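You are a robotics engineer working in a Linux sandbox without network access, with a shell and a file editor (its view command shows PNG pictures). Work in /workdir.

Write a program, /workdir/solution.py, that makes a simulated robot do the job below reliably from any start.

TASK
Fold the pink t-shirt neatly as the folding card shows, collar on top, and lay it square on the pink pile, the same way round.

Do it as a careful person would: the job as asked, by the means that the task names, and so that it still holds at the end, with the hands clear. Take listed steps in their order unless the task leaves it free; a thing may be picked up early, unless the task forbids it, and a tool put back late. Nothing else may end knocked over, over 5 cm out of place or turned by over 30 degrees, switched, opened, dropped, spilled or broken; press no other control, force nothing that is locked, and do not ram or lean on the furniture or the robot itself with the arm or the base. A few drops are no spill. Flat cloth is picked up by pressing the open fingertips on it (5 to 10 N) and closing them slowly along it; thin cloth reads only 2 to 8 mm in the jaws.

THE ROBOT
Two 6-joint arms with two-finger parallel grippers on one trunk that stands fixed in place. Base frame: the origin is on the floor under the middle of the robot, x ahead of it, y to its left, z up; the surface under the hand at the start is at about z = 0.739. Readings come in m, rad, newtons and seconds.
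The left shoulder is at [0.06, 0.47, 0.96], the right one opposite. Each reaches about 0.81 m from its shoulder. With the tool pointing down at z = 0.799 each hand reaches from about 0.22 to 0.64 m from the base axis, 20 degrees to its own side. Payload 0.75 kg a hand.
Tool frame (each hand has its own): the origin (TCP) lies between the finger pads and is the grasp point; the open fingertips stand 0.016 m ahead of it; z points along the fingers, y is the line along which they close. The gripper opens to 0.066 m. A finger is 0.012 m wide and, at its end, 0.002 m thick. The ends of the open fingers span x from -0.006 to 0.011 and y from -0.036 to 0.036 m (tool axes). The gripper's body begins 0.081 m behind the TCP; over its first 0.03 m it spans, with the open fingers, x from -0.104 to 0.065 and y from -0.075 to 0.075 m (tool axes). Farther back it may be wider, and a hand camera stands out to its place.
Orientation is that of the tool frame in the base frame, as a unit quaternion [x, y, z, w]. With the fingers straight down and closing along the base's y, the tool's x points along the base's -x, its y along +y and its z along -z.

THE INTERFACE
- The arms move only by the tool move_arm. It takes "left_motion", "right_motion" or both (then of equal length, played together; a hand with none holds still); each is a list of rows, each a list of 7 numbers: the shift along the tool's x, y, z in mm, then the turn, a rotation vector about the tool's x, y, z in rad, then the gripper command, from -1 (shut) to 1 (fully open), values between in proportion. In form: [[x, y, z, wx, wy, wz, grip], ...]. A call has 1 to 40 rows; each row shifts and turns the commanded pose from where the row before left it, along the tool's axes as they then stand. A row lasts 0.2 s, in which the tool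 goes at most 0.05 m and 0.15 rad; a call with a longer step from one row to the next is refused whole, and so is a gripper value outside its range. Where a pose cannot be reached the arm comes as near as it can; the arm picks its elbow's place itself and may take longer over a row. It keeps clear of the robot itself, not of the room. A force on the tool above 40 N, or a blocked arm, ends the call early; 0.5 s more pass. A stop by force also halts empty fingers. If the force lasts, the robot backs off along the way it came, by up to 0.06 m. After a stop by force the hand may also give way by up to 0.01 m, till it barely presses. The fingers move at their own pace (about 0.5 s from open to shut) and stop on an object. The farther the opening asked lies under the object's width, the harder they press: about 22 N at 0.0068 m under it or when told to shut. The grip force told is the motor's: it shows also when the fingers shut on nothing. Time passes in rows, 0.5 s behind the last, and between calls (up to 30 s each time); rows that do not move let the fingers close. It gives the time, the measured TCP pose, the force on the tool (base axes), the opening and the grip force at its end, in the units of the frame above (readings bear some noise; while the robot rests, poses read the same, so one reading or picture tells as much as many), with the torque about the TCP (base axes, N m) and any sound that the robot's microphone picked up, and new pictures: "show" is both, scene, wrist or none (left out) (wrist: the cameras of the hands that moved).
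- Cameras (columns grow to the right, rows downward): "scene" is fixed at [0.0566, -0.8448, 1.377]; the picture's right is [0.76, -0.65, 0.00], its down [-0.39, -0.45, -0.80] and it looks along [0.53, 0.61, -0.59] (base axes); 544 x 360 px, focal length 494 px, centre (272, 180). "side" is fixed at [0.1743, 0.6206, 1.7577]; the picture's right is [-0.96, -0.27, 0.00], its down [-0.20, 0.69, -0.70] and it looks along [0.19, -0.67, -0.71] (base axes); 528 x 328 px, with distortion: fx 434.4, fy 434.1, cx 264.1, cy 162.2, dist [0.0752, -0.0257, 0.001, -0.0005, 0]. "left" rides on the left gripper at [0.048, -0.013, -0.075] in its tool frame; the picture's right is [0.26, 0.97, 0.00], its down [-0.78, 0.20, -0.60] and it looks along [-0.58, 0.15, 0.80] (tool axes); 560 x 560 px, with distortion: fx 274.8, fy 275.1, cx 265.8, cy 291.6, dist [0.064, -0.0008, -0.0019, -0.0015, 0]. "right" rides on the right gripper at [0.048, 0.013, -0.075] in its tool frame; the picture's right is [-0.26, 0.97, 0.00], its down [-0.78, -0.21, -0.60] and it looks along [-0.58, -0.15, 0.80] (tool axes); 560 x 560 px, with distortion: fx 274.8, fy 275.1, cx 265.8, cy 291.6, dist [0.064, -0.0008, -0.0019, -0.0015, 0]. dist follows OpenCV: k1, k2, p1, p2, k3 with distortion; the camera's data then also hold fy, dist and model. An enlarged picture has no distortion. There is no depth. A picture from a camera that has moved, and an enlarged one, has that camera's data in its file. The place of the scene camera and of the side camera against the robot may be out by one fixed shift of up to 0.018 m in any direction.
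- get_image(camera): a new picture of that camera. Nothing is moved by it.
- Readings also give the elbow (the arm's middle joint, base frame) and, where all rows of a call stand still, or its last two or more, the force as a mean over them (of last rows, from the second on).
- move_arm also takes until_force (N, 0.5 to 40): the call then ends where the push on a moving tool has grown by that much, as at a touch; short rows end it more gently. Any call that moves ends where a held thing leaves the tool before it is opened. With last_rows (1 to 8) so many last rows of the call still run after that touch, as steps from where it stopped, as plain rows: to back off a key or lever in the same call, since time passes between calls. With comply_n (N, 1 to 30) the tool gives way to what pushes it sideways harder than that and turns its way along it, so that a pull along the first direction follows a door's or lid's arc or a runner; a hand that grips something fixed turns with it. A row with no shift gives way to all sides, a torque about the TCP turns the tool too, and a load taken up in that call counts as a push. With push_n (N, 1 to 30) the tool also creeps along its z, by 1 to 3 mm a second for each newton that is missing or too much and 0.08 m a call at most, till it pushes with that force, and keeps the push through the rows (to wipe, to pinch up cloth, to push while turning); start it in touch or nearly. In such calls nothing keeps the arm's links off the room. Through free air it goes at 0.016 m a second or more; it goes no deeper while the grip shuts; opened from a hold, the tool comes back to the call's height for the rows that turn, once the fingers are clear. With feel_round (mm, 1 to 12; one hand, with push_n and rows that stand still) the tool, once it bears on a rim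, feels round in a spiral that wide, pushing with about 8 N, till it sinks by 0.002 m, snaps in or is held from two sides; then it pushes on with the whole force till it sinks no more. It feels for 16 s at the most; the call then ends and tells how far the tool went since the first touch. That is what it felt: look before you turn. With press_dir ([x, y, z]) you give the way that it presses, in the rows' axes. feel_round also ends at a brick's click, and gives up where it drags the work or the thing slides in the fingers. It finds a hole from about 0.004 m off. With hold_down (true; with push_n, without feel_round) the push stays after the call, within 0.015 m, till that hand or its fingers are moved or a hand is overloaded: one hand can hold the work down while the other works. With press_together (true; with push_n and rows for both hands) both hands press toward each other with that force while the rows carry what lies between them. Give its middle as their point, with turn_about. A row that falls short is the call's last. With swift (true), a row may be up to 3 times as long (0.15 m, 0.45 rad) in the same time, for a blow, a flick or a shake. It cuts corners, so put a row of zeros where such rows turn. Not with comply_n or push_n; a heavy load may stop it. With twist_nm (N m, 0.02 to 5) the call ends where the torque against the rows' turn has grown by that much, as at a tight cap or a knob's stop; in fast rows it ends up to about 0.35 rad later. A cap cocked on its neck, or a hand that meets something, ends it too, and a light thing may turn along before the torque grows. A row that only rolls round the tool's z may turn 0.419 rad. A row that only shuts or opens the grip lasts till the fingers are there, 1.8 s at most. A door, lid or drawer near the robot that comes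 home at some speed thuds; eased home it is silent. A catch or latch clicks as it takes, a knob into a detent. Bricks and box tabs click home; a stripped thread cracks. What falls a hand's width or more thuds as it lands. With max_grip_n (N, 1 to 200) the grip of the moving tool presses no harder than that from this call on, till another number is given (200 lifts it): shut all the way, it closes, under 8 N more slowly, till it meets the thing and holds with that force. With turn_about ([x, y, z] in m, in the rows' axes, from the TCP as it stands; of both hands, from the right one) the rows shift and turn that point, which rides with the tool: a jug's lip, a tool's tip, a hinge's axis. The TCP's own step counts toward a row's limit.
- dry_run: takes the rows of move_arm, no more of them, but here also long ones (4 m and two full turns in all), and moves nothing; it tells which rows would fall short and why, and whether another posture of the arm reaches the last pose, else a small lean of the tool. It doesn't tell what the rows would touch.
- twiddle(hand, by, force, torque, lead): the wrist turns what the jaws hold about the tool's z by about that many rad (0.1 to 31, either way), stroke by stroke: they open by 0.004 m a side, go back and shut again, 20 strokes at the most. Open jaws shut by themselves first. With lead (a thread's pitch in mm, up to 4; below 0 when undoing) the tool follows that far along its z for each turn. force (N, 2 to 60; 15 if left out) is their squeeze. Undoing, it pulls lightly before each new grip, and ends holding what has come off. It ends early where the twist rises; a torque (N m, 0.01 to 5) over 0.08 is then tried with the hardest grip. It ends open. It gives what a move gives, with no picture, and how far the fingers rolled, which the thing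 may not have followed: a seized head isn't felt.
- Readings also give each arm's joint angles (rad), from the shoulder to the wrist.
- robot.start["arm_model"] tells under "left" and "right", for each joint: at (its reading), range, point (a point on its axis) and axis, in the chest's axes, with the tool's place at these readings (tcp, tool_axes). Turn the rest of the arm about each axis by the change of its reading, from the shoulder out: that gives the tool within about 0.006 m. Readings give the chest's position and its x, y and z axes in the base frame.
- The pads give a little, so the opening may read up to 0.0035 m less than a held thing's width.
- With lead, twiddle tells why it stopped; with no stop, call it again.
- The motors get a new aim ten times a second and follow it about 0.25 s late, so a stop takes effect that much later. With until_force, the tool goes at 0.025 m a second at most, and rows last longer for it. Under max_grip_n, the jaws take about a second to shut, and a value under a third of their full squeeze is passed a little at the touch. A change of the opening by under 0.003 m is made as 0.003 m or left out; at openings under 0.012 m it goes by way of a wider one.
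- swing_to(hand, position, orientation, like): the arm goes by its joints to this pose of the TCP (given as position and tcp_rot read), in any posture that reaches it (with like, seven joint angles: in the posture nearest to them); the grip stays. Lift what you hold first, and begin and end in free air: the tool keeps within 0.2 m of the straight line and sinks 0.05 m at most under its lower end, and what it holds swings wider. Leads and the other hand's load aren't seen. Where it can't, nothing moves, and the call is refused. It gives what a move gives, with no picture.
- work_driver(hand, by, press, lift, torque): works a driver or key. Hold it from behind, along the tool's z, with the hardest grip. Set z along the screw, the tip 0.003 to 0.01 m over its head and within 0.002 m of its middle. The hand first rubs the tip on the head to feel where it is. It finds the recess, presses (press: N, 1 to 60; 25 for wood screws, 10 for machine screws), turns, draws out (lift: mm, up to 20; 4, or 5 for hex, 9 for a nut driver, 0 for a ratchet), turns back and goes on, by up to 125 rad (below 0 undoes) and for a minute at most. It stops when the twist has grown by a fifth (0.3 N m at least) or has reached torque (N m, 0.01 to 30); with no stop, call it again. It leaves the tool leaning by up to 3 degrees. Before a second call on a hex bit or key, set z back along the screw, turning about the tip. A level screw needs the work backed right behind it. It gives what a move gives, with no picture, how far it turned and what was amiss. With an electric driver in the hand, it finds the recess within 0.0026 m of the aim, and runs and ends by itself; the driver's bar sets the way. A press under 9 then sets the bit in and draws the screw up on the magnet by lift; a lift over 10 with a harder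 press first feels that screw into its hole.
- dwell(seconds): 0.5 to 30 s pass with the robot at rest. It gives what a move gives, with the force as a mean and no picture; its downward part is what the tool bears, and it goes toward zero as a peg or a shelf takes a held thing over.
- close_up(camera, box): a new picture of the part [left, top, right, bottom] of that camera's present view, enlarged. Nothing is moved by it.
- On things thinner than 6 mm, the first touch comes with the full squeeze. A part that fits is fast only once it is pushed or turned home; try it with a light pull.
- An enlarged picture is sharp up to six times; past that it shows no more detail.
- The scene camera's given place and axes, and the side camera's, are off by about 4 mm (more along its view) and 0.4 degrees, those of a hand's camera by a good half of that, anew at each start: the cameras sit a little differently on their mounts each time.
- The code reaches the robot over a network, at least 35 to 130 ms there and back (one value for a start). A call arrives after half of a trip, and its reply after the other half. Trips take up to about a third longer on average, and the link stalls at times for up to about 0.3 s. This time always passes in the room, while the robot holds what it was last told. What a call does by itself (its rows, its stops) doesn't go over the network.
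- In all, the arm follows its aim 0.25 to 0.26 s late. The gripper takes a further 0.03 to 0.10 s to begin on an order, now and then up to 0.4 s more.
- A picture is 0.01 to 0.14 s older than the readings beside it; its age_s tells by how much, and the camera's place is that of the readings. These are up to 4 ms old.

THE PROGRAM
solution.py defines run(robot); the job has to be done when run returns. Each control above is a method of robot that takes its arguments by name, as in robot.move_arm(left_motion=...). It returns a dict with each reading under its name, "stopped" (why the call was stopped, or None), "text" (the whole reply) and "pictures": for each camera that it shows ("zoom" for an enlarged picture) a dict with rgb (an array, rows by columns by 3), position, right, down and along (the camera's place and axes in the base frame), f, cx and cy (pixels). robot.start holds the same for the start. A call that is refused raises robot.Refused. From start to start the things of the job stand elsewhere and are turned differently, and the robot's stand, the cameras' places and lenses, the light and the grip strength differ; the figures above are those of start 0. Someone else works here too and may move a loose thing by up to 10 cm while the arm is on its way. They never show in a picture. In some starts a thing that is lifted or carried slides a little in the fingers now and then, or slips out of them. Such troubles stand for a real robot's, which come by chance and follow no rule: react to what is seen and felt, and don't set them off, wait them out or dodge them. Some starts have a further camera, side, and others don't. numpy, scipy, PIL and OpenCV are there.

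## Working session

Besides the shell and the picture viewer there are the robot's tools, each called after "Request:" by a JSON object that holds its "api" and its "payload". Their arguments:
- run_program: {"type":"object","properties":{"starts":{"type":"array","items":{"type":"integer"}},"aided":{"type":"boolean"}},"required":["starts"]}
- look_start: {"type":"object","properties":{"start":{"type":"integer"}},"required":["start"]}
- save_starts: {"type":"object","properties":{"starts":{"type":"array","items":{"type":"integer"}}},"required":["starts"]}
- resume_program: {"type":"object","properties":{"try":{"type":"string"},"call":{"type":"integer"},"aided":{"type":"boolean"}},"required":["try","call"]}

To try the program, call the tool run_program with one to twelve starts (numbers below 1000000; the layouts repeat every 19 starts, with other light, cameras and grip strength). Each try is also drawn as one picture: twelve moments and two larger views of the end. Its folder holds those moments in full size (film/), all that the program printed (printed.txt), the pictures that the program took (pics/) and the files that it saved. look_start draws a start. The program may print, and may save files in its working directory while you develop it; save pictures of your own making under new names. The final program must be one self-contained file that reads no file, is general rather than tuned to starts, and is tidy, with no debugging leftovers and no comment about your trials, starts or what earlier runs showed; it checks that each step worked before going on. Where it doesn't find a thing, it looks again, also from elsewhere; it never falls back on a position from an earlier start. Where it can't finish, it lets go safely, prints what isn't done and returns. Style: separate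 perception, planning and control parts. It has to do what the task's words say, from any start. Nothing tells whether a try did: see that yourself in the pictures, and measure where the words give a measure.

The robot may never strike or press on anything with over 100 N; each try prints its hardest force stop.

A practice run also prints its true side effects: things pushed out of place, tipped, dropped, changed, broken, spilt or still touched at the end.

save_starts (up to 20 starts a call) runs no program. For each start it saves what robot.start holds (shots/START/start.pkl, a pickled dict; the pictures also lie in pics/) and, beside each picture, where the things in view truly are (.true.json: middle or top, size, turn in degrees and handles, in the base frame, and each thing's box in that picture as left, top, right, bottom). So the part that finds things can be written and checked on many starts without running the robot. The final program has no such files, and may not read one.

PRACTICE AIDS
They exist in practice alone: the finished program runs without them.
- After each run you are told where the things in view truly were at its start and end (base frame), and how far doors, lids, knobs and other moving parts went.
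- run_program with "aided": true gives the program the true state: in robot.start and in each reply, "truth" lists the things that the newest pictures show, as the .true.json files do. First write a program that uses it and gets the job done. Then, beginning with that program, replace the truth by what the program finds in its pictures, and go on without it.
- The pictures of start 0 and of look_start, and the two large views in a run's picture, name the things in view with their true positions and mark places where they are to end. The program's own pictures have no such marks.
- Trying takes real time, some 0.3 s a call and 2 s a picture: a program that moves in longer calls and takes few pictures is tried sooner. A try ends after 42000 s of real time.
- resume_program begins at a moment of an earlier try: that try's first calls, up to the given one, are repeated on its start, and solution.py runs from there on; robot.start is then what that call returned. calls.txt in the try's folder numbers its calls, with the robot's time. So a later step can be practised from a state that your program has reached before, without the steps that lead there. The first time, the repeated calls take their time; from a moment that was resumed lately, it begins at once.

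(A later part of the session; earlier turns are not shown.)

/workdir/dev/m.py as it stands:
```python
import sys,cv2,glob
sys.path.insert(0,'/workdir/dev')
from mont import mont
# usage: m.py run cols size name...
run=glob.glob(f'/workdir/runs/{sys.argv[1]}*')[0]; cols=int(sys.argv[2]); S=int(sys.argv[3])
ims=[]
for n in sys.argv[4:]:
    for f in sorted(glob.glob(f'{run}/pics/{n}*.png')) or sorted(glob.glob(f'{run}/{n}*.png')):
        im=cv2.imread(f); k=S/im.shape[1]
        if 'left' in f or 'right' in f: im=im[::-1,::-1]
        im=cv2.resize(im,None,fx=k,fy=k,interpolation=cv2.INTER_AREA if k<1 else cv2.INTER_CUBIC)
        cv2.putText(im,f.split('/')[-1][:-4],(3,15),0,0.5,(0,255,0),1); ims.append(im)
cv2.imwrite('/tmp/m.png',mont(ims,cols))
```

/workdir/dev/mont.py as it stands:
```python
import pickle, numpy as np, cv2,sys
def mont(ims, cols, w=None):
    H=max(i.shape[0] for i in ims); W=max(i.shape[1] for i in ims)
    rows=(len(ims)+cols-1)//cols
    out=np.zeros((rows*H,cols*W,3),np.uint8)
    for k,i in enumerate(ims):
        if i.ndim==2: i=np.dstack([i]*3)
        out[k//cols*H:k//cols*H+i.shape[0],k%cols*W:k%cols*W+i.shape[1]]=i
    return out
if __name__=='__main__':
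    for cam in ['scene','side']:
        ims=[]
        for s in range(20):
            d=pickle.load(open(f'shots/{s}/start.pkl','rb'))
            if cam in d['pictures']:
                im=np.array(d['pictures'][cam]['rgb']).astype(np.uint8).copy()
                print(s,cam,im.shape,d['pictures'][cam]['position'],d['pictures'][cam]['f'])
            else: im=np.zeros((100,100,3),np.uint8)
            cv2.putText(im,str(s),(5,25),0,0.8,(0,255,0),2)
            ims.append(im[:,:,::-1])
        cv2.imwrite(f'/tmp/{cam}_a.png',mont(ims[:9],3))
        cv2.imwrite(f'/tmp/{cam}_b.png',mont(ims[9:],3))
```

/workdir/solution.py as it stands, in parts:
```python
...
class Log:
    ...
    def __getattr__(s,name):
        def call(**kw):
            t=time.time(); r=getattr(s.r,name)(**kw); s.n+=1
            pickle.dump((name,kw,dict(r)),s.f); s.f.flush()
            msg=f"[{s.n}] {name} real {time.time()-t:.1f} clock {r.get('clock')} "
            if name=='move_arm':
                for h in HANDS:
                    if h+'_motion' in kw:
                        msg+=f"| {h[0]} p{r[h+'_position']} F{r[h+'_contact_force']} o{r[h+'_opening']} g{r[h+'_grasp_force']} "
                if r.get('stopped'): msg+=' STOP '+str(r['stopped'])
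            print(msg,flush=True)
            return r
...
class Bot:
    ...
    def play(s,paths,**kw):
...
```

```bash
mkdir -p /workdir/dev/src; cd /workdir/dev/src
cat > a_geometry.py <<'E'
"""Fold a t-shirt as the folding card shows and lay it square on its pile."""
from collections import namedtuple
from functools import cached_property

import cv2
import numpy as np
from scipy import ndimage
from scipy.optimize import least_squares
from scipy.spatial.transform import Rotation

HANDS = ("left", "right")
SIDE = {"left": 1, "right": -1}
UP = np.array([0.0, 0.0, 1.0])
FINGERS_DOWN = np.diag([-1.0, 1.0, -1.0])
TIP = np.array([0.0025, 0.0, 0.016])  # middle of the fingertips in the tool frame
FULL_OPENING = 0.066
NOMINAL_TABLE = 0.74

# Right half mirrored onto the left: (from the hem toward the collar, from the middle line).
_HALF_PATTERN = np.array([(0, 150.5), (231, 151), (217, 187), (297, 236), (306, 230), (334, 183),
                          (358, 136), (385, 68), (399, 50), (390, 33), (385, 12)]) / 1000
PATTERN = np.vstack([_HALF_PATTERN, _HALF_PATTERN[::-1] * [1, -1]])
CLOTH = 0.003  # height of the flat shirt's outline over the table


class Trouble(Exception):
    """A step did not work and cannot be put right."""


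# ----------------------------------------------------------------------------------------------
# Geometry
# ----------------------------------------------------------------------------------------------

Pose = namedtuple("Pose", "p R")


def unit(v):
    v = np.asarray(v, float)
    return v / np.linalg.norm(v)


def turn(rotvec):
    return cv2.Rodrigues(np.asarray(rotvec, float))[0]


def rotvec(matrix):
    return Rotation.from_matrix(matrix).as_rotvec()


def heading(angle):
    return np.array([np.cos(angle), np.sin(angle), 0.0])


def bearing(v):
    return np.arctan2(v[1], v[0])


def wrap(angle):
    return (angle + np.pi) % (2 * np.pi) - np.pi


def tool_axes(yaw, lean=0.0, toward=0.0):
    """Fingers down, turned by yaw, then leaned so that they point toward a bearing."""
    return turn(np.cross(heading(toward), UP) * lean) @ turn(UP * yaw) @ FINGERS_DOWN


def between(a, b, t):
    return Pose(a.p + (b.p - a.p) * t, turn(rotvec(b.R @ a.R.T) * t) @ a.R)


def shifted(pose, by):
    return Pose(pose.p + by, pose.R)


class Frame(namedtuple("Frame", "origin yaw")):
    """A level frame on a garment: u runs toward its collar, v to the left."""

    def to_base(self, u, v, height=0.0):
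        return self.origin + self.direction(u, v) + np.multiply.outer(height, UP)

    def direction(self, u, v):
        return (np.multiply.outer(u, heading(self.yaw))
                + np.multiply.outer(v, heading(self.yaw + np.pi / 2)))

    def to_local(self, points):
        return ((points - self.origin) @ turn(UP * self.yaw))[..., :2]

    def moved(self, u, v, angle=0.0):
        return Frame(self.to_base(u, v), self.yaw + angle)


def outline_distance(points, polygon):
    """Distance of each point outside a clockwise polygon, and the outward normal there."""
    side = np.roll(polygon, -1, axis=0) - polygon
    offset = points[:, None] - polygon
    along = np.clip((offset * side).sum(-1) / (side * side).sum(-1), 0, 1)
    gap = np.linalg.norm(offset - along[..., None] * side, axis=-1)
    rows, nearest = np.arange(len(points)), gap.argmin(1)
    normal = (side[:, ::-1] * [-1, 1] / np.linalg.norm(side, axis=1)[:, None])[nearest]
    return gap[rows, nearest] * np.sign((offset[rows, nearest] * normal).sum(1)), normal


class ArmModel:
    """An arm as its motors read it, and the errors that set the true hand apart from that.

    errors: joint offsets (6), sag of four joints under weight (4), shift of the base (3),
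    shift and turn of the hand camera on its mount (6).
    """

    ERROR_SPREAD = np.r_[0.02, 0.015, 0.02, 0.06, 0.04, 0.06, 0.008, 0.012, 0.03, 0.02,
                         [0.004] * 3, [0.002] * 3, [0.005] * 3]

    def __init__(self, start, hand):
        model, chest = start["arm_model"][hand], np.array(start["chest position"])
        self.used = [i for i, axis in enumerate(model["axis"]) if np.linalg.norm(axis) > 0.5]
        self.home = np.array(model["at"])[self.used]
        self.limits = np.array(model["range"])[self.used]
        self.points = np.array(model["point"])[self.used] + chest
        self.axes = [unit(model["axis"][i]) for i in self.used]
        self.tool = Pose(model["tcp"] + chest, turn(rotvec(np.array(model["tool_axes"]).T)))
        self.shoulder = self.points[1]
        self.errors = np.zeros(len(self.ERROR_SPREAD))

    def forward(self, q):
        """The TCP's pose at these joint angles, and its Jacobian."""
        R, t, points, axes = np.eye(3), np.zeros(3), [], []
        for point, axis, angle in zip(self.points, self.axes, q - self.home):
            points.append(R @ point + t)
            axes.append(R @ axis)
            joint = turn(axis * angle)
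            R, t = R @ joint, t + R @ (point - joint @ point)
        pose = Pose(R @ self.tool.p + t, R @ self.tool.R)
        return pose, np.vstack([np.cross(axes, pose.p - np.array(points)).T, np.transpose(axes)])

    def true_forward(self, q):
        """The TCP's true pose, its Jacobian, and how the errors move the hand camera about it."""
        levers = self.forward(q)[1][2, 1:5]
        offsets = self.errors[:6] + np.r_[0, self.errors[6:10] * levers, 0]
        pose, jacobian = self.forward(q + offsets)
        by_errors = np.hstack([jacobian, jacobian[:, 1:5] * levers, np.eye(6, 3),
                               np.kron(np.eye(2), pose.R)])
        return shifted(pose, self.errors[10:13]), jacobian, by_errors

    def corrected(self, q, read):
        """Where a pose that rides on the hand truly is, given where it is read."""
        nominal, true = self.forward(q)[0], self.true_forward(q)[0]
        R = true.R @ nominal.R.T
        return Pose(true.p + R @ (read.p - nominal.p), R @ read.R)

    def corrected_camera(self, q, read):
        tool = self.forward(q)[0]
        R = turn(tool.R @ self.errors[16:])
        place = tool.p + tool.R @ self.errors[13:16] + R @ (read.p - tool.p)
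        return self.corrected(q, Pose(place, R @ read.R))

    def solve(self, tip, q):
        """Joint angles near q that truly bring the fingertips to a pose, and what is missing."""
        goal, lever = tip.p - tip.R @ TIP, np.array([1, 1, 1, 0.2, 0.2, 0.2])
        for _ in range(40):
            pose, jacobian, _ = self.true_forward(q)
            miss = np.r_[goal - pose.p, rotvec(tip.R @ pose.R.T)] * lever
            if np.linalg.norm(miss) < 1e-4:
                break
            jacobian = jacobian * lever[:, None]
            step = jacobian.T @ np.linalg.solve(jacobian @ jacobian.T + 1e-4 * np.eye(6), miss)
            q = np.clip(q + step * min(1, 0.3 / np.abs(step).max()), *self.limits.T)
        return q, np.linalg.norm(miss)


E
cat > b_perception.py <<'E'
# ----------------------------------------------------------------------------------------------
# Perception
# ----------------------------------------------------------------------------------------------

class View:
    """A picture with its camera. q holds the joint angles if the camera rides on a hand."""

    def __init__(self, camera, picture, q=None):
        self.camera, self.q, self.rgb = camera, q, np.asarray(picture["rgb"], np.uint8)
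        axes = np.column_stack([picture["right"], picture["down"], picture["along"]])
        self.pose = self.read = Pose(np.array(picture["position"], float), turn(rotvec(axes)))
        self.matrix = np.array([[picture["f"], 0, picture["cx"] - 0.5],
                                [0, picture.get("fy", picture["f"]), picture["cy"] - 0.5],
                                [0, 0, 1]])
        self.dist = np.array(picture.get("dist", np.zeros(5)), float)

    def project(self, points):
        x, y, z = np.moveaxis((points - self.pose.p) @ self.pose.R, -1, 0)
        x, y = x / np.maximum(z, 1e-3), y / np.maximum(z, 1e-3)
        k1, k2, p1, p2, k3 = self.dist
        r2 = x * x + y * y
        gain = 1 + r2 * (k1 + r2 * (k2 + r2 * k3))
        bent = np.stack([x * gain + 2 * p1 * x * y + p2 * (r2 + 2 * x * x),
                         y * gain + p1 * (r2 + 2 * y * y) + 2 * p2 * x * y], -1)
        pixels = bent * np.diag(self.matrix)[:2] + self.matrix[:2, 2]
        return np.where(((z > 0.01) & (r2 < 2.5))[..., None], pixels, -1000.0)

    def rays(self, pixels):
        """Directions in the camera's axes, one unit long along its view."""
        if len(pixels) == 0:
            return np.zeros((0, 3))
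        flat = cv2.undistortPoints(np.asarray(pixels, float)[:, None], self.matrix, self.dist)
        return np.column_stack([flat[:, 0], np.ones(len(flat))])

    def on_plane(self, rays, z):
        """Where rays meet a level plane, and how far along the view that is."""
        rays = rays @ self.pose.R.T
        depth = (z - self.pose.p[2]) / np.minimum(rays[:, 2], -0.05)
        return self.pose.p + depth[:, None] * rays, depth

    def sample(self, image, points):
        """An image of this view read at a grid of points; zero outside the picture."""
        pixels = self.project(points).astype(np.float32)
        return cv2.remap(image, pixels[..., 0], pixels[..., 1], cv2.INTER_LINEAR)

    @cached_property
    def smooth(self):
        return cv2.GaussianBlur(self.rgb.astype(np.float32), (0, 0), 1.0)

    @cached_property
    def pink(self):
        red, green, blue = np.moveaxis(self.smooth, -1, 0)
        tint = ((red + blue) / 2 - green) / (red + green + blue + 40)
        return ndimage.binary_opening((tint > 0.065) & (red > green + 25), iterations=1)

    @cached_property
    def dark(self):
        """The robot's own black parts."""
        level = np.median(self.smooth[self.pink, 0]) if self.pink.any() else 150
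        return (self.smooth.max(-1) < 0.55 * level) & ~self.pink

    @cached_property
    def cloth(self):
        """Pink cloth with the prints on it."""
        return ndimage.binary_fill_holes(self.pink) & ~self.dark

    @cached_property
    def evidence(self):
        """1 on cloth, -1 where there is none, 0 where the robot hides the view."""
        hidden = ndimage.binary_dilation(self.dark, iterations=3)
        return (np.where(self.cloth, 1, -1) * ~hidden).astype(np.float32)

    @cached_property
    def edge_rays(self):
        """Rays through the line where cloth meets a bright background."""
        outlines = cv2.findContours(self.cloth.astype(np.uint8), cv2.RETR_EXTERNAL,
                                    cv2.CHAIN_APPROX_NONE)[0]
        outlines = [outline[::3, 0] for outline in outlines if len(outline) > 80]
        if not outlines:
            return np.zeros((0, 3))
        pixels = np.vstack(outlines)
        hidden = ndimage.binary_dilation(self.dark, iterations=6, border_value=1)
        pixels = pixels[~hidden[pixels[:, 1], pixels[:, 0]]]
        slope = np.gradient(cv2.GaussianBlur(self.cloth.astype(np.float32), (0, 0), 2))
        normal = -np.column_stack([s[pixels[:, 1], pixels[:, 0]] for s in slope[::-1]])
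        normal /= np.linalg.norm(normal, axis=1)[:, None] + 1e-9
        steps = np.arange(-4, 4.1, 0.5)
        across = pixels[:, None] + steps[:, None] * normal[:, None]
        green = ndimage.map_coordinates(self.smooth[..., 1], [across[..., 1], across[..., 0]],
                                        order=1)
        rise = np.maximum(np.diff(green, axis=1), 0) ** 2
        offset = rise @ (steps[1:] - 0.25) / (rise.sum(1) + 1e-9)
        return self.rays((pixels + offset[:, None] * normal)[green[:, -1] > 1.3 * green[:, 0]])


class Chart:
    """A grid of places on a level plane; rows run along the frame's u, columns along its v."""

    def __init__(self, frame, u_range, v_range, cell):
        self.frame, self.cell = frame, cell
        self.u, self.v = np.arange(*u_range, cell), np.arange(*v_range, cell)

    def points(self, height=0.0):
        return self.frame.to_base(*np.meshgrid(self.u, self.v, indexing="ij"), height)

    def cloth(self, views, height=0.0):
        """How far the views agree on cloth (1) or on none (-1) at each place."""
        votes = np.array([view.sample(view.evidence, self.points(height)) for view in views])
        return votes.sum(0) / (np.abs(votes).sum(0) + 0.2)


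def table_chart(z):
    return Chart(Frame(UP * z, 0.0), (0.0, 0.95), (-0.85, 0.7), 0.005)


def match_outline(chart, cloth, polygon, yaws):
    """The frame in which a polygon covers the cloth best, and how well (1 is perfect)."""
    middle = (polygon.min(0) + polygon.max(0)) / 2
    radius = int(np.linalg.norm(polygon - middle, axis=1).max() / chart.cell) + 8
    best = (-np.inf, None)
    for yaw in yaws:
        corners = (polygon - middle) @ turn(UP * yaw)[:2, :2].T / chart.cell + radius
        inside = cv2.fillPoly(np.zeros((2 * radius + 1,) * 2, np.float32),
                              [np.round(corners[:, ::-1]).astype(np.int32)], 1)
        rim = cv2.dilate(inside, cv2.getStructuringElement(cv2.MORPH_ELLIPSE, (13, 13))) - inside
        score = cv2.filter2D(cloth, -1, (inside / inside.sum() - rim / rim.sum()) / 2,
                             borderType=cv2.BORDER_CONSTANT)
        row, column = np.unravel_index(score.argmax(), score.shape)
        if score[row, column] > best[0]:
            found = chart.frame.moved(chart.u[row], chart.v[column], yaw).moved(*-middle)
            best = (score[row, column], found)
    return best[::-1]


def find_flat_shirt(views, table):
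    """The frame of the spread shirt, with its origin in the middle of the hem, or None."""
    chart = table_chart(table)
    frame, score = match_outline(chart, chart.cloth(views), PATTERN,
                                 np.radians(np.arange(-180, 180, 4)))
    return frame if score > 0.35 else None


class Calibration:
    """Finds the errors of the arms and cameras from views of the spread shirt."""

    FIXED_SPREAD = np.array([0.012] * 3 + [0.008] * 3)
    PLAY = np.array([0.001] * 3 + [0.003] * 3)
    SHIRT_SPREAD = np.array([0.1, 0.1, 0.02, 0.5])

    def __init__(self, models):
        self.models = models
        self.fixed = {"scene": np.zeros(6), "side": np.zeros(6)}

    def place(self, view):
        """Give a view its camera's true pose."""
        if view.camera in self.models:
            view.pose = self.models[view.camera].corrected_camera(view.q, view.read)
        else:
            error = self.fixed[view.camera]
            view.pose = Pose(view.read.p + error[:3], turn(error[3:]) @ view.read.R)
        return view

    def fit(self, views, shirt):
        """Adjust all errors together; returns the shirt's frame and the share of edges that fit."""
        unknowns = {name: (model.errors, model.ERROR_SPREAD) for name, model in self.models.items()}
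        unknowns.update({name: (error, self.FIXED_SPREAD) for name, error in self.fixed.items()})
        unknowns.update({view: (np.zeros(6), self.PLAY) for view in views})
        unknowns["shirt"] = (np.zeros(4), self.SHIRT_SPREAD)
        ends = np.cumsum([len(value) for value, _ in unknowns.values()])
        index = {key: np.arange(end - len(unknowns[key][0]), end) for key, end in zip(unknowns, ends)}
        prior = np.concatenate([spread for _, spread in unknowns.values()]) ** -2.0
        move = unknowns["shirt"][0]
        for scale in np.r_[np.geomspace(0.03, 0.001, 16), [0.001] * 3]:
            frame = Frame(shirt.origin + move[:3], shirt.yaw + move[3])
            normal = np.diag(prior)
            slope = prior * np.concatenate([value for value, _ in unknowns.values()])
            misses = []
            for view in views:
                miss, noise, jacobian = self._linearise(view, unknowns[view][0], frame)
                weight = (1 + (miss / (2 * scale)) ** 2) ** -2 / (noise ** 2 + 4 * scale ** 2)
                used = np.concatenate([index[view.camera], index[view], index["shirt"]])
                normal[np.ix_(used, used)] += jacobian.T @ (jacobian * weight[:, None])
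                slope[used] += jacobian.T @ (miss * weight)
                misses.append(np.abs(miss))
            step = np.linalg.solve(normal, -slope)
            for key, (value, _) in unknowns.items():
                value += step[index[key]]
        for view in views:
            self.place(view)
        misses = np.concatenate(misses)
        return frame, (misses < 0.003).sum() / max((misses < 0.02).sum(), 500)

    def _linearise(self, view, play, frame):
        """How far a view's edges miss the pattern, and how each unknown changes that."""
        self.place(view)
        pivot, by_errors = view.pose.p, np.eye(6)
        if view.camera in self.models:
            (pivot, _), _, by_errors = self.models[view.camera].true_forward(view.q)
        R = turn(play[3:])
        view.pose = Pose(pivot + play[:3] + R @ (view.pose.p - pivot), R @ view.pose.R)
        points, depth = view.on_plane(view.edge_rays, frame.origin[2] + CLOTH)
        miss, outward = outline_distance(frame.to_local(points), PATTERN)
        outward, sight = frame.direction(*outward.T), points - view.pose.p
        outward[:, 2] = -(outward * sight).sum(1) / np.minimum(sight[:, 2], -0.01)
        by_camera = np.hstack([outward, np.cross(points - pivot, outward)])
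        by_shirt = -np.column_stack([outward, np.cross(points - frame.origin, outward)[:, 2]])
        noise = 3 * depth / view.matrix[0, 0] * np.linalg.norm(outward, axis=1)
        return miss, noise, np.hstack([by_camera @ by_errors, by_camera, by_shirt])


def fit_outline(views, frame, polygon, height, reach=0.02):
    """Slide a polygon onto the edges seen; returns its frame and the share of edges that fit."""
    points = np.vstack([view.on_plane(view.edge_rays, frame.origin[2] + height)[0]
                        for view in views])
    for scale in np.geomspace(reach, 0.002, 10):
        local = frame.to_local(points)
        miss, outward = outline_distance(local, polygon)
        weight = (1 + (miss / (2 * scale)) ** 2) ** -2
        jacobian = np.column_stack([outward, local[:, 0] * outward[:, 1] - local[:, 1] * outward[:, 0]])
        normal = jacobian.T @ (jacobian * weight[:, None]) + np.diag([1, 1, 0.02])
        frame = frame.moved(*np.linalg.solve(normal, jacobian.T @ (miss * weight)))
    return frame, (np.abs(miss) < 0.005).sum() / max((np.abs(miss) < 0.03).sum(), 40)


E
cat > d_control.py <<'E'
# ----------------------------------------------------------------------------------------------
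# Control
# ----------------------------------------------------------------------------------------------

class Hand:
    """Turns true fingertip poses into rows for one arm, leading its joints by their friction."""

    FRICTION_LEAD = np.array([0.002, 0.009, 0.009, 0.004, 0.002, 0.005])

    def __init__(self, name, start):
        self.name, self.model = name, ArmModel(start, name)
        self.update(start)
        self.opening = self.read_opening
        self.restart()

    def update(self, reply):
        self.q = np.array(reply[f"{self.name}_joint angles"])[self.model.used]
        self.read = Pose(np.array(reply[f"{self.name}_position"]),
                         Rotation.from_quat(reply[f"{self.name}_tcp_rot"]).as_matrix())
        self.force = np.array(reply[f"{self.name}_contact_force"])
        self.read_opening = reply[f"{self.name}_opening"]

    def restart(self):
        """Take up from where the hand is."""
        self.command, self.aim, self.aim_q = self.read, self.tip, self.q
        self.lead, self.trim = np.zeros(6), np.zeros(3)

    @property
    def tip(self):
        tool = self.model.corrected(self.q, self.read)
        return shifted(tool, tool.R @ TIP)

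    def row(self, aim, opening):
        self.trim = self.trim * np.exp(-np.linalg.norm(aim.p - self.aim.p) / 0.08)
        q, _ = self.model.solve(shifted(aim, self.trim), self.aim_q)
        self.lead = np.clip(self.lead + (q - self.aim_q) / 0.004, -1, 1)
        command = self.model.forward(q + self.lead * self.FRICTION_LEAD)[0]
        row = [*(self.command.R.T @ (command.p - self.command.p) * 1000),
               *rotvec(self.command.R.T @ command.R),
               np.clip(2 * opening / FULL_OPENING - 1, -1, 1)]
        self.command, self.aim, self.aim_q, self.opening = command, aim, q, opening
        return [float(value) for value in row]


class Rig:
    """Both arms and the cameras."""

    def __init__(self, robot):
        self.robot = robot
        self.hands = {name: Hand(name, robot.start) for name in HANDS}
        self.models = {name: hand.model for name, hand in self.hands.items()}
        self.calibration = Calibration(self.models)

    def views(self, reply):
        return [self.calibration.place(View(name, picture, self.hands[name].q if name in HANDS else None))
                for name, picture in (reply.get("pictures") or {}).items()]

    def look(self, *cameras):
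        return [view for camera in cameras for view in self.views(self.robot.get_image(camera=camera))]

    def follow(self, paths, openings=None):
        """Play equally long lists of fingertip poses; returns why it stopped early, or None."""
        count = len(next(iter(paths.values())))
        grips = {name: np.linspace(self.hands[name].opening,
                                   (openings or {}).get(name, self.hands[name].opening), count + 1)[1:]
                 for name in paths}
        for first in range(0, count, 40):
            part = slice(first, first + 40)
            reply = self.robot.move_arm(**{
                f"{name}_motion": [self.hands[name].row(aim, grip)
                                   for aim, grip in zip(path[part], grips[name][part])]
                for name, path in paths.items()})
            for hand in self.hands.values():
                hand.update(reply)
            if reply["stopped"]:
                for name in paths:
                    self.hands[name].restart()
                return reply["stopped"]
        return None

    def glide(self, goals, openings=None, step=0.035, rows=1):
        """Go straight to a pose with each of the hands named."""
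        starts = {name: self.hands[name].aim for name in goals}
        for name, goal in goals.items():
            rows = max(rows, np.linalg.norm(goal.p - starts[name].p) / step,
                       np.linalg.norm(rotvec(goal.R @ starts[name].R.T)) / 0.11)
        rows = int(np.ceil(rows))
        return self.follow({name: [between(starts[name], goal, (i + 1) / rows) for i in range(rows)]
                            for name, goal in goals.items()}, openings)

    def stay(self, names, openings=None, rows=1):
        return self.glide({name: self.hands[name].aim for name in names}, openings, rows=rows)

    def settle(self, names, tolerance=0.002, axes=(1, 1, 1)):
        """Trim the commands until the fingertips are where they are aimed."""
        for _ in range(2):
            misses = {name: (self.hands[name].aim.p - self.hands[name].tip.p) * axes for name in names}
            off = [name for name in names if np.linalg.norm(misses[name]) > tolerance]
            if not off:
                return
            for name in off:
                self.hands[name].trim += np.clip(0.8 * misses[name], -0.015, 0.015)
            self.stay(off)

    def press(self, names, force):
        """Sink from just over a surface until the fingertips bear on it with about this force."""
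        for _ in range(8):
            goals = {}
            for name in names:
                hand = self.hands[name]
                missing = force - hand.force[2]
                if missing > 1.5:
                    reach = np.linalg.norm((hand.aim.p - hand.model.shoulder)[:2])
                    sink = np.clip(missing * 0.002 * reach ** 2, 0.001, 0.004)
                    goals[name] = shifted(hand.aim, -UP * sink)
            if not goals:
                return
            self.glide(goals)


E
cat > ../devlog.py <<'E'

import os, pickle, time, re
np.set_printoptions(precision=4, suppress=True, linewidth=200)
_dev=open('dev.txt','w')
def say(*a): print(*a,file=_dev,flush=True)
class Log:
    def __init__(s,robot):
        s.r=robot; s.start=robot.start; s.Refused=robot.Refused; s.n=0; s.rig=None
        s.f=open('log.pkl','wb'); s.dump('start',{},robot.start)
    def dump(s,name,kw,r):
        r=dict(r); r['pictures']={c:{k:v for k,v in p.items() if k!='rgb'} for c,p in (r.get('pictures') or {}).items()}
        pickle.dump((name,kw,r),s.f); s.f.flush()
    def __getattr__(s,name):
        def call(**kw):
            t=time.time(); r=getattr(s.r,name)(**kw); s.n+=1; s.last=r
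            s.dump(name,kw,r)
            msg=f"[{s.n}] {name[:4]} {time.time()-t:.0f}s t={r.get('clock')} {kw.get('camera','')}"
            if name=='move_arm':
                for h in HANDS:
                    if h+'_motion' in kw and s.rig:
                        H=s.rig.hands[h]; H.update(r)
                        msg+=f"| {h[0]} {np.round(H.tip.p*1000).astype(int)} e{np.round((H.tip.p-H.aim.p)*1000,1)} F{np.round(H.force).astype(int)} o{r[h+'_opening']*1000:.1f} "
                if r.get('stopped'): msg+=' STOP '+str(r['stopped'])
            say(msg)
            return r
        return call
def truth(r):
    return {t['name']:t for t in sorted(r.get('truth') or [],key=lambda t:t['centre'][2])}
E
cat > ../e3.py <<'E'
SURVEY = [((0.30, 0.16, 1.05), -20, (0.22, 0.00)), ((0.42, 0.20, 1.02), 25, (0.25, 0.05)),
          ((0.30, 0.26, 0.95), -60, (0.20, 0.05)), ((0.27, 0.14, 0.93), -10, (0.10, 0.05)),
          ((0.44, 0.24, 0.92), -85, (0.28, 0.10)), ((0.40, 0.14, 0.93), -20, (0.33, 0.03))]
def aimed(place, yaw, target):
    sight = unit(target - place)
    return Pose(np.array(place, float), tool_axes(yaw, min(np.arccos(-sight[2]), 0.8), bearing(sight)))
def run(robot):
    robot=Log(robot); rig=robot.rig=Rig(robot)
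    print(os.getcwd(), os.path.exists('/workdir/dev/e3.py'))
    views=rig.views(robot.start)
    shirt=find_flat_shirt(views,NOMINAL_TABLE)
    for place,yaw,(u,v) in SURVEY:
        rig.glide({h:aimed(np.array(place)*[1,SIDE[h],1],np.radians(yaw)*SIDE[h],shirt.to_base(u,v*SIDE[h])) for h in HANDS})
        views+=rig.look(*HANDS)
    rig.glide({h:Pose(np.array([0.3,0.5*SIDE[h],1.05]),tool_axes(0)) for h in HANDS})
    views+=rig.look('scene','side','right')
    t=time.process_time(); s2,share=rig.calibration.fit(views,shirt)
    C=np.array(truth(robot.start)['pink t-shirt']['own_corners']); o=C[:2].mean(0); yaw=bearing(C[2]-C[3]+C[1]-C[0])-np.pi/2
    print('coarse',shirt.origin-o,shirt.yaw-yaw,'fine',s2.origin-o,s2.yaw-yaw,share,time.process_time()-t)
    P=np.array(truth(robot.start)['folded pink t-shirt']['centre'])
    for H in rig.hands.values(): H.aim=H.tip
    for off,yaw,tg in [((0.04,0,0.2),0,(-0.04,0,0)),((0.02,0,0.18),0,(0.06,0,0)),((0,0.05,0.2),80,(0,0,0)),((0,0.14,0.15),0,(0,0,0)),((0,-0.05,0.2),-80,(0,0,0))]:
        rig.glide({'right':aimed(P+off,np.radians(yaw),P+tg)}); rig.look('right')
    # touch the bare table beside the shirt
    goals={'left':Pose(s2.to_base(0.1,0.22,0.05),tool_axes(0)),'right':Pose(np.r_[P[0],P[1]-0.16,s2.origin[2]+0.1],tool_axes(0))}
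    rig.glide(goals,{h:0.02 for h in HANDS})
    rig.glide({h:Pose(np.r_[g.p[:2],s2.origin[2]+0.004],g.R) for h,g in goals.items()},step=0.015)
    rig.press(HANDS,8)
    print([rig.hands[h].tip.p[2]-s2.origin[2] for h in HANDS])
E
cat > ../build.sh <<'E'
#!/bin/bash
cd /workdir; if [ $# -gt 0 ]; then cat dev/src/*.py dev/devlog.py "$@" > solution.py; else cat dev/src/*.py > solution.py; fi
cat dev/src/*.py > dev/sol.py; python3 -m py_compile solution.py; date
E
chmod +x ../build.sh; ../build.sh dev/e3.py
```

```text
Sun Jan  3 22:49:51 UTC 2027
```

Request:
{"api": "run_program", "payload": {"starts": [0,1,2,3,4,5,6,7,11,13,15,17], "aided": true}}

```text
start 0: the program ran to its end; ended at 44 s after 38 calls; force stops 0; side effects: none; picture: runs/004_start0/film.png
truly, at the start (base frame, m): pink t-shirt middle [0.481, 0.065, 0.742], its own corners (two of the hem, then the upper outer ends) [[0.246, -0.031, 0.741], [0.32, 0.261, 0.742], [0.636, 0.263, 0.742], [0.523, -0.183, 0.742]], the middle of its top edge [0.656, 0.02, 0.741], 100% lying open; folded pink t-shirt middle [0.414, -0.42, 0.77], turned -107.0 degrees; folded pink t-shirt middle [0.418, -0.417, 0.749], turned -109.0 degrees
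truly, at the end (base frame, m): pink t-shirt middle [0.481, 0.065, 0.742], its own corners (two of the hem, then the upper outer ends) [[0.246, -0.031, 0.741], [0.32, 0.261, 0.742], [0.636, 0.263, 0.742], [0.523, -0.183, 0.742]], the middle of its top edge [0.656, 0.02, 0.741], 100% lying open; folded pink t-shirt middle [0.414, -0.42, 0.77], turned -107.0 degrees; folded pink t-shirt middle [0.418, -0.417, 0.749], turned -109.0 degrees; folding card middle [0.712, -0.442, 0.872], turned -99.0 degrees; label feeder middle [0.441, 0.751, 0.777], turned -93.0 degrees
/workdir/runs/004_start0 True
coarse [-0.0031 -0.0085 -0.0015] 0.038724870049272664 fine [-0.0091  0.0046 -0.0031] 0.0053951988170402865 0.9441976679622432 0.8882427509999999
[np.float64(-0.00012647941652599304), np.float64(0.001451226033902131)]

start 1: the program crashed; ended at 23 s after 23 calls; force stops 0; side effects: none; picture: runs/004_start1/film.png
truly, at the start (base frame, m): pink t-shirt middle [0.425, 0.074, 0.743], its own corners (two of the hem, then the upper outer ends) [[0.234, -0.094, 0.742], [0.208, 0.206, 0.743], [0.506, 0.312, 0.744], [0.546, -0.147, 0.744]], the middle of its top edge [0.604, 0.09, 0.742], 100% lying open; folded pink t-shirt middle [0.5, -0.379, 0.771], turned -109.0 degrees; folded pink t-shirt middle [0.502, -0.377, 0.751], turned -111.0 degrees
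truly, at the end (base frame, m): pink t-shirt middle [0.425, 0.074, 0.743], its own corners (two of the hem, then the upper outer ends) [[0.234, -0.094, 0.742], [0.208, 0.206, 0.743], [0.506, 0.312, 0.744], [0.546, -0.147, 0.744]], the middle of its top edge [0.604, 0.09, 0.742], 100% lying open; folded pink t-shirt middle [0.5, -0.379, 0.771], turned -109.0 degrees; folded pink t-shirt middle [0.502, -0.377, 0.751], turned -111.0 degrees; label feeder middle [0.312, 0.785, 0.778], turned -84.0 degrees
/workdir/runs/004_start1 True
coarse [ 0.005   0.0151 -0.0025] -0.016925168596212056 fine [0.0005 0.0035 0.0018] 0.0049248510403115675 0.9554177738411573 0.895890252
Traceback (most recent call last):
  File "solution.py", line 564, in run
    rig.glide({'right':aimed(P+off,np.radians(yaw),P+tg)}); rig.look('right')
    ~~~~~~~~~^^^^^^^^^^^^^^^^^^^^^^^^^^^^^^^^^^^^^^^^^^^^^
  File "solution.py", line 481, in glide
    return self.follow({name: [between(starts[name], goal, (i + 1) / rows) for i in range(rows)]
           ~~~~~~~~~~~^^^^^^^^^^^^^^^^^^^^^^^^^^^^^^^^^^^^^^^^^^^^^^^^^^^^^^^^^^^^^^^^^^^^^^^^^^
  File "solution.py", line 462, in follow
    reply = self.robot.move_arm(**{
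  File "solution.py", line 528, in call
    t=time.time(); r=getattr(s.r,name)(**kw); s.n+=1; s.last=r
                     ~~~~~~~~~~~~~~~~~^^^^^^
Refused: row 8 steps farther than a row can; nothing moved

start 2: the program ran to its end; ended at 48 s after 38 calls; force stops 0; side effects: none; picture: runs/004_start2/film.png
truly, at the start (base frame, m): pink t-shirt middle [0.454, -0.11, 0.748], its own corners (two of the hem, then the upper outer ends) [[0.257, -0.27, 0.747], [0.242, 0.03, 0.748], [0.544, 0.125, 0.749], [0.567, -0.335, 0.749]], the middle of its top edge [0.634, -0.101, 0.747], 100% lying open; folded pink t-shirt middle [0.327, -0.517, 0.776], turned -87.0 degrees; folded pink t-shirt middle [0.332, -0.508, 0.756], turned -89.0 degrees
truly, at the end (base frame, m): pink t-shirt middle [0.454, -0.11, 0.748], its own corners (two of the hem, then the upper outer ends) [[0.257, -0.27, 0.747], [0.242, 0.03, 0.748], [0.544, 0.125, 0.749], [0.567, -0.335, 0.749]], the middle of its top edge [0.634, -0.101, 0.747], 100% lying open; folded pink t-shirt middle [0.327, -0.517, 0.776], turned -87.0 degrees; folded pink t-shirt middle [0.332, -0.508, 0.756], turned -89.0 degrees; folding card middle [0.678, -0.627, 0.878], turned -96.0 degrees
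truly, parts that move: teal mailer right inner wall turns from 90 (shut) to 0 (open) degrees: 0 at the start, 0 to 0 on the way, 0 at the end
/workdir/runs/004_start2 True
coarse [ 0.0115 -0.0089 -0.0075] 0.019854774357830465 fine [-0.0027  0.0016 -0.0009] -0.0007703417255488093 0.9596079596079596 0.8486240679999999
[np.float64(-0.0004978645592312869), np.float64(-0.00011973950225396823)]

start 3: the program ran to its end; ended at 48 s after 38 calls; force stops 0; side effects: none; picture: runs/004_start3/film.png
truly, at the start (base frame, m): pink t-shirt middle [0.426, -0.112, 0.736], its own corners (two of the hem, then the upper outer ends) [[0.205, -0.238, 0.736], [0.239, 0.061, 0.736], [0.552, 0.105, 0.737], [0.5, -0.352, 0.737]], the middle of its top edge [0.605, -0.132, 0.735], 100% lying open; folded pink t-shirt middle [0.379, -0.537, 0.764], turned -83.0 degrees; folded pink t-shirt middle [0.385, -0.53, 0.744], turned -86.0 degrees; folding card middle [0.686, -0.485, 0.866], turned -86.0 degrees
truly, at the end (base frame, m): pink t-shirt middle [0.426, -0.112, 0.736], its own corners (two of the hem, then the upper outer ends) [[0.205, -0.238, 0.736], [0.239, 0.061, 0.736], [0.552, 0.105, 0.737], [0.5, -0.352, 0.737]], the middle of its top edge [0.605, -0.132, 0.735], 100% lying open; folded pink t-shirt middle [0.379, -0.537, 0.764], turned -83.0 degrees; folded pink t-shirt middle [0.385, -0.53, 0.744], turned -86.0 degrees; folding card middle [0.686, -0.485, 0.866], turned -86.0 degrees; bulb rack middle [0.39, -1.135, 0.744], turned -89.0 degrees
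/workdir/runs/004_start3 True
coarse [-0.0146  0.0063  0.004 ] -0.026356643071311164 fine [ 0.0022  0.0017 -0.0015] 0.004048611410549699 0.9548084871865528 0.8156833610000003
[np.float64(5.5611729172455604e-05), np.float64(-0.0007731073201454608)]

start 4: the program ran to its end; ended at 43 s after 38 calls; force stops 0; side effects: none; picture: runs/004_start4/film.png
truly, at the start (base frame, m): pink t-shirt middle [0.452, -0.059, 0.746], its own corners (two of the hem, then the upper outer ends) [[0.246, -0.208, 0.745], [0.248, 0.093, 0.746], [0.555, 0.17, 0.746], [0.551, -0.29, 0.746]], the middle of its top edge [0.632, -0.06, 0.745], 100% lying open; folded pink t-shirt middle [0.405, -0.519, 0.774], turned -111.0 degrees; folded pink t-shirt middle [0.409, -0.517, 0.753], turned -114.0 degrees
truly, at the end (base frame, m): pink t-shirt middle [0.452, -0.059, 0.746], its own corners (two of the hem, then the upper outer ends) [[0.246, -0.208, 0.745], [0.248, 0.093, 0.746], [0.555, 0.17, 0.746], [0.551, -0.29, 0.746]], the middle of its top edge [0.632, -0.06, 0.745], 100% lying open; folded pink t-shirt middle [0.405, -0.519, 0.774], turned -111.0 degrees; folded pink t-shirt middle [0.409, -0.517, 0.753], turned -114.0 degrees; folding card middle [0.712, -0.526, 0.876], turned -89.0 degrees
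truly, parts that move: teal mailer right inner wall turns from 90 (shut) to 0 (open) degrees: 0 at the start, 0 to 0 on the way, 0 at the end
/workdir/runs/004_start4 True
coarse [-0.0065 -0.0075 -0.0055] 0.007884199314437623 fine [-0.0013  0.0039 -0.0025] 0.004823939605246384 0.9500924214417745 0.853265017
[np.float64(0.001971667428903978), np.float64(0.001297773375163569)]

start 5: the program ran to its end; ended at 47 s after 40 calls; force stops 0; side effects: none; picture: runs/004_start5/film.png
truly, at the start (base frame, m): pink t-shirt middle [0.413, 0.034, 0.743], its own corners (two of the hem, then the upper outer ends) [[0.199, -0.103, 0.742], [0.219, 0.197, 0.743], [0.529, 0.257, 0.743], [0.499, -0.203, 0.743]], the middle of its top edge [0.593, 0.022, 0.742], 100% lying open; folded pink t-shirt middle [0.406, -0.392, 0.771], turned -115.0 degrees; folded pink t-shirt middle [0.408, -0.391, 0.75], turned -118.0 degrees; folding card middle [0.724, -0.333, 0.873], turned -100.0 degrees
truly, at the end (base frame, m): pink t-shirt middle [0.413, 0.034, 0.743], its own corners (two of the hem, then the upper outer ends) [[0.199, -0.103, 0.742], [0.219, 0.197, 0.743], [0.529, 0.257, 0.743], [0.499, -0.203, 0.743]], the middle of its top edge [0.593, 0.022, 0.742], 100% lying open; folded pink t-shirt middle [0.406, -0.392, 0.771], turned -115.0 degrees; folded pink t-shirt middle [0.408, -0.391, 0.75], turned -118.0 degrees; folding card middle [0.724, -0.333, 0.873], turned -100.0 degrees
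/workdir/runs/004_start5 True
coarse [ 0.007   0.0119 -0.0025] -0.004118368527308416 fine [-0.0035  0.0011 -0.0008] -0.004396037754371085 0.9598736176935229 0.8165450430000001
[np.float64(-0.0019769992004139425), np.float64(-0.0006136235150672187)]

start 6: the program ran to its end; ended at 45 s after 39 calls; force stops 0; side effects: none; picture: runs/004_start6/film.png
truly, at the start (base frame, m): pink t-shirt middle [0.411, 0.066, 0.746], its own corners (two of the hem, then the upper outer ends) [[0.225, -0.107, 0.745], [0.19, 0.192, 0.746], [0.484, 0.307, 0.746], [0.538, -0.151, 0.746]], the middle of its top edge [0.59, 0.087, 0.745], 100% lying open; folded pink t-shirt middle [0.38, -0.455, 0.774], turned -99.0 degrees; folded pink t-shirt middle [0.385, -0.451, 0.753], turned -101.0 degrees; folding card middle [0.636, -0.406, 0.876], turned -87.0 degrees
truly, at the end (base frame, m): pink t-shirt middle [0.411, 0.066, 0.746], its own corners (two of the hem, then the upper outer ends) [[0.225, -0.107, 0.745], [0.19, 0.192, 0.746], [0.484, 0.307, 0.746], [0.538, -0.151, 0.746]], the middle of its top edge [0.59, 0.087, 0.745], 100% lying open; folded pink t-shirt middle [0.38, -0.455, 0.774], turned -99.0 degrees; folded pink t-shirt middle [0.385, -0.451, 0.753], turned -101.0 degrees; folding card middle [0.636, -0.406, 0.876], turned -87.0 degrees
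/workdir/runs/004_start6 True
coarse [-0.0051  0.0047 -0.0055] 0.022594241564785983 fine [-0.0024 -0.0029 -0.001 ] -0.0014878306634212995 0.9613670133729569 0.8038698209999999
[np.float64(-0.000580563719965288), np.float64(-0.0023267107582946034)]

start 7: the program ran to its end; ended at 47 s after 39 calls; force stops 0; side effects: none; picture: runs/004_start7/film.png
truly, at the start (base frame, m): pink t-shirt middle [0.446, -0.051, 0.744], its own corners (two of the hem, then the upper outer ends) [[0.269, -0.233, 0.744], [0.219, 0.064, 0.744], [0.508, 0.193, 0.745], [0.584, -0.261, 0.745]], the middle of its top edge [0.624, -0.02, 0.744], 100% lying open; folded pink t-shirt middle [0.403, -0.452, 0.772], turned -68.0 degrees; folded pink t-shirt middle [0.405, -0.441, 0.752], turned -71.0 degrees
truly, at the end (base frame, m): pink t-shirt middle [0.446, -0.051, 0.744], its own corners (two of the hem, then the upper outer ends) [[0.269, -0.233, 0.744], [0.219, 0.064, 0.744], [0.508, 0.193, 0.745], [0.584, -0.261, 0.745]], the middle of its top edge [0.624, -0.02, 0.744], 100% lying open; folded pink t-shirt middle [0.403, -0.452, 0.772], turned -68.0 degrees; folded pink t-shirt middle [0.405, -0.441, 0.752], turned -71.0 degrees; folding card middle [0.72, -0.485, 0.875], turned -84.0 degrees
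/workdir/runs/004_start7 True
coarse [-0.0016  0.0317 -0.004 ] -0.026601784158791747 fine [-0.0014 -0.0035 -0.0004] -0.0035371848367844183 0.9554950045413261 0.8811920910000002
[np.float64(0.0004262222231918855), np.float64(-0.003504267016119611)]

start 11: the program ran to its end; ended at 46 s after 40 calls; force stops 0; side effects: none; picture: runs/004_start11/film.png
truly, at the start (base frame, m): pink t-shirt middle [0.418, 0.121, 0.744], its own corners (two of the hem, then the upper outer ends) [[0.237, -0.058, 0.743], [0.194, 0.24, 0.744], [0.485, 0.363, 0.744], [0.551, -0.093, 0.744]], the middle of its top edge [0.597, 0.146, 0.743], 100% lying open; folded pink t-shirt middle [0.374, -0.339, 0.772], turned -59.0 degrees; folded pink t-shirt middle [0.374, -0.332, 0.751], turned -61.0 degrees
truly, at the end (base frame, m): pink t-shirt middle [0.418, 0.121, 0.744], its own corners (two of the hem, then the upper outer ends) [[0.237, -0.058, 0.743], [0.194, 0.24, 0.744], [0.485, 0.363, 0.744], [0.551, -0.093, 0.744]], the middle of its top edge [0.597, 0.146, 0.743], 100% lying open; folded pink t-shirt middle [0.374, -0.339, 0.772], turned -59.0 degrees; folded pink t-shirt middle [0.374, -0.332, 0.751], turned -61.0 degrees; folding card middle [0.649, -0.389, 0.874], turned -86.0 degrees
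/workdir/runs/004_start11 True
coarse [-0.0031 -0.0038 -0.0035] -0.003941401585217691 fine [-0.0045 -0.0042 -0.0003] -0.003801644699729656 0.9613425232244531 0.815472669
[np.float64(-0.0012279042321990952), np.float64(-0.0004897354239764562)]

start 13: the program ran to its end; ended at 45 s after 39 calls; force stops 0; side effects: none; picture: runs/004_start13/film.png
truly, at the start (base frame, m): pink t-shirt middle [0.405, -0.123, 0.74], its own corners (two of the hem, then the upper outer ends) [[0.182, -0.243, 0.74], [0.223, 0.055, 0.741], [0.537, 0.092, 0.741], [0.474, -0.364, 0.741]], the middle of its top edge [0.584, -0.147, 0.74], 100% lying open; folded pink t-shirt middle [0.34, -0.482, 0.769], turned -109.0 degrees; folded pink t-shirt middle [0.344, -0.479, 0.748], turned -112.0 degrees
truly, at the end (base frame, m): pink t-shirt middle [0.405, -0.123, 0.74], its own corners (two of the hem, then the upper outer ends) [[0.182, -0.243, 0.74], [0.223, 0.055, 0.741], [0.537, 0.092, 0.741], [0.474, -0.364, 0.741]], the middle of its top edge [0.584, -0.147, 0.74], 100% lying open; folded pink t-shirt middle [0.34, -0.482, 0.769], turned -109.0 degrees; folded pink t-shirt middle [0.344, -0.479, 0.748], turned -112.0 degrees; folding card middle [0.684, -0.602, 0.871], turned -92.0 degrees
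truly, parts that move: teal mailer right inner wall turns from 90 (shut) to 0 (open) degrees: 0 at the start, 0 to 0 on the way, 0 at the end
/workdir/runs/004_start13 True
coarse [-0.0051  0.0118 -0.0005] -0.0025601658493588364 fine [-0.0069  0.0013 -0.0003] -0.0057191531304423004 0.9610309911015649 0.9144619979999999
[np.float64(-0.0014548980805445533), np.float64(-0.002447496031251717)]

start 15: the program ran to its end; ended at 47 s after 38 calls; force stops 0; side effects: none; picture: runs/004_start15/film.png
truly, at the start (base frame, m): pink t-shirt middle [0.415, -0.084, 0.736], its own corners (two of the hem, then the upper outer ends) [[0.203, -0.225, 0.736], [0.217, 0.076, 0.736], [0.527, 0.141, 0.737], [0.505, -0.319, 0.737]], the middle of its top edge [0.595, -0.092, 0.736], 100% lying open; folded pink t-shirt middle [0.409, -0.549, 0.764], turned -123.0 degrees; folded pink t-shirt middle [0.41, -0.544, 0.744], turned -125.0 degrees
truly, at the end (base frame, m): pink t-shirt middle [0.415, -0.084, 0.736], its own corners (two of the hem, then the upper outer ends) [[0.203, -0.225, 0.736], [0.217, 0.076, 0.736], [0.527, 0.141, 0.737], [0.505, -0.319, 0.737]], the middle of its top edge [0.595, -0.092, 0.736], 100% lying open; folded pink t-shirt middle [0.409, -0.549, 0.764], turned -123.0 degrees; folded pink t-shirt middle [0.41, -0.544, 0.744], turned -125.0 degrees; folding card middle [0.776, -0.556, 0.867], turned -92.0 degrees
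truly, parts that move: teal mailer right inner wall turns from 90 (shut) to 0 (open) degrees: 0 at the start, 0 to 0 on the way, 0 at the end
/workdir/runs/004_start15 True
coarse [-0.004  -0.0016  0.004 ] -0.022542235113808387 fine [-0.0014  0.0031 -0.0013] 0.009048977477293212 0.9591212458286985 0.8756551729999997
[np.float64(-0.000497472787035047), np.float64(0.0005775615659240341)]

start 17: the program ran to its end; ended at 45 s after 37 calls; force stops 0; side effects: none; picture: runs/004_start17/film.png
truly, at the start (base frame, m): pink t-shirt middle [0.508, -0.069, 0.736], its own corners (two of the hem, then the upper outer ends) [[0.299, -0.214, 0.736], [0.307, 0.087, 0.736], [0.615, 0.159, 0.737], [0.603, -0.302, 0.737]], the middle of its top edge [0.688, -0.073, 0.735], 100% lying open; folded pink t-shirt middle [0.413, -0.388, 0.764], turned -109.0 degrees; folded pink t-shirt middle [0.416, -0.386, 0.744], turned -112.0 degrees
truly, at the end (base frame, m): pink t-shirt middle [0.508, -0.069, 0.736], its own corners (two of the hem, then the upper outer ends) [[0.299, -0.214, 0.736], [0.307, 0.087, 0.736], [0.615, 0.159, 0.737], [0.603, -0.302, 0.737]], the middle of its top edge [0.688, -0.073, 0.735], 100% lying open; folded pink t-shirt middle [0.413, -0.388, 0.764], turned -109.0 degrees; folded pink t-shirt middle [0.416, -0.386, 0.744], turned -112.0 degrees; folding card middle [0.724, -0.493, 0.866], turned -93.0 degrees
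/workdir/runs/004_start17 True
coarse [-0.0075 -0.0115  0.004 ] 0.026240694613606008 fine [-0.0031  0.0006 -0.0033] -0.0020183307409766746 0.947441990494828 0.897007074
[np.float64(0.002015083935949513), np.float64(-0.0012254256209064396)]
```

```bash
cd /workdir; ls -la --time-style=full-iso runs/004*/printed.txt | awk '{print $7,$9}'; grep move runs/004_start4/dev.txt; cd runs/004_start4/pics; ls *right.png | tail -6 | sed 's/.png//' | xargs python3 /workdir/dev/m.py 004_start4 3 450
```

```text
22:50:59.405536183 runs/004_start0/printed.txt
22:50:38.466458678 runs/004_start1/printed.txt
22:51:20.322717808 runs/004_start11/printed.txt
22:50:57.949536113 runs/004_start13/printed.txt
22:51:02.501536331 runs/004_start15/printed.txt
22:50:59.685902007 runs/004_start17/printed.txt
22:51:20.509537192 runs/004_start2/printed.txt
22:51:24.333542865 runs/004_start3/printed.txt
22:51:21.555153505 runs/004_start4/printed.txt
22:51:24.193537368 runs/004_start5/printed.txt
22:51:23.591626259 runs/004_start6/printed.txt
22:51:03.069536358 runs/004_start7/printed.txt
[1] move 2s t=2.6 | l [ 299  160 1049] e[-0.9  0.1 -0.6] F[ 1 -4  1] o66.0 | r [ 300 -161 1047] e[ 0.1 -0.7 -2.5] F[3 5 2] o66.0 
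[4] move 2s t=4.9 | l [ 417  200 1018] e[-2.8 -0.2 -2.4] F[-5  2 -2] o66.0 | r [ 418 -200 1020] e[-1.8  0.4 -0.4] F[-5 -4 -3] o66.0 
[7] move 3s t=8.4 | l [296 259 952] e[-3.7 -0.9  1.8] F[ 4 -3  2] o66.0 | r [ 299 -260  951] e[-0.5  0.2  0.7] F[4 4 0] o66.0 
[10] move 2s t=10.9 | l [269 142 931] e[-0.9  2.3  0.9] F[-1  5  0] o66.0 | r [ 272 -143  931] e[ 1.7 -3.   0.8] F[-1 -6  0] o66.0 
[13] move 2s t=14.0 | l [439 238 917] e[-1.1 -2.5 -3.1] F[-4  0  0] o66.0 | r [ 439 -238  920] e[-1.3  2.4 -0. ] F[-5 -2 -1] o66.0 
[16] move 2s t=16.8 | l [399 141 930] e[-1.2  1.   0.1] F[-4  4  0] o66.0 | r [ 400 -144  930] e[-0.1 -3.8  0.2] F[-3 -6  0] o66.0 
[19] move 2s t=19.9 | l [ 298  501 1046] e[-2.1  1.  -3.7] F[-4 -1 -3] o66.0 | r [ 301 -497 1047] e[ 0.9  2.6 -3.4] F[-3  1 -3] o66.0 
[23] move 2s t=22.5 | r [ 446 -519  971] e[ 1.  -0.1 -3. ] F[-8  1 -2] o66.0 
[25] move 1s t=24.3 | r [ 424 -515  951] e[-0.7  4.4 -2.6] F[5 0 0] o66.0 
[27] move 3s t=27.8 | r [ 406 -468  973] e[ 0.9  0.5 -0.6] F[-5 -1 -2] o66.0 
[29] move 3s t=31.2 | r [ 407 -379  924] e[ 1.8  0.3 -0.2] F[-4 -4  1] o66.0 
[31] move 3s t=35.0 | r [ 406 -566  972] e[ 1.5  2.6 -1.7] F[-1  1 -3] o66.0 
[33] move 3s t=38.4 | l [344 165 794] e[-2.8 -1.3  0.6] F[-4  4  1] o20.0 | r [ 405 -672  837] e[ 0.2  7.1 -6.3] F[1 0 2] o20.2 
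[34] move 1s t=40.4 | l [343 164 747] e[-3.3 -2.3  0.3] F[0 0 2] o20.0 | r [ 405 -674  744] e[-0.3  5.2 -2.6] F[-1  0  7] o20.2 
[35] move 1s t=41.1 | l [343 164 745] e[-3.2 -2.6  0.3] F[ 1 -1  3] o20.0 
[36] move 1s t=41.9 | l [343 164 745] e[-3.3 -2.6  1.8] F[ 2 -1  6] o20.0 
[37] move 1s t=42.7 | l [343 164 745] e[-3.3 -2.6  2.8] F[-1  0  7] o20.0 
[38] move 1s t=43.4 | r [ 405 -674  744] e[-0.1  5.1 -1.7] F[-2  1  9] o20.2 
```

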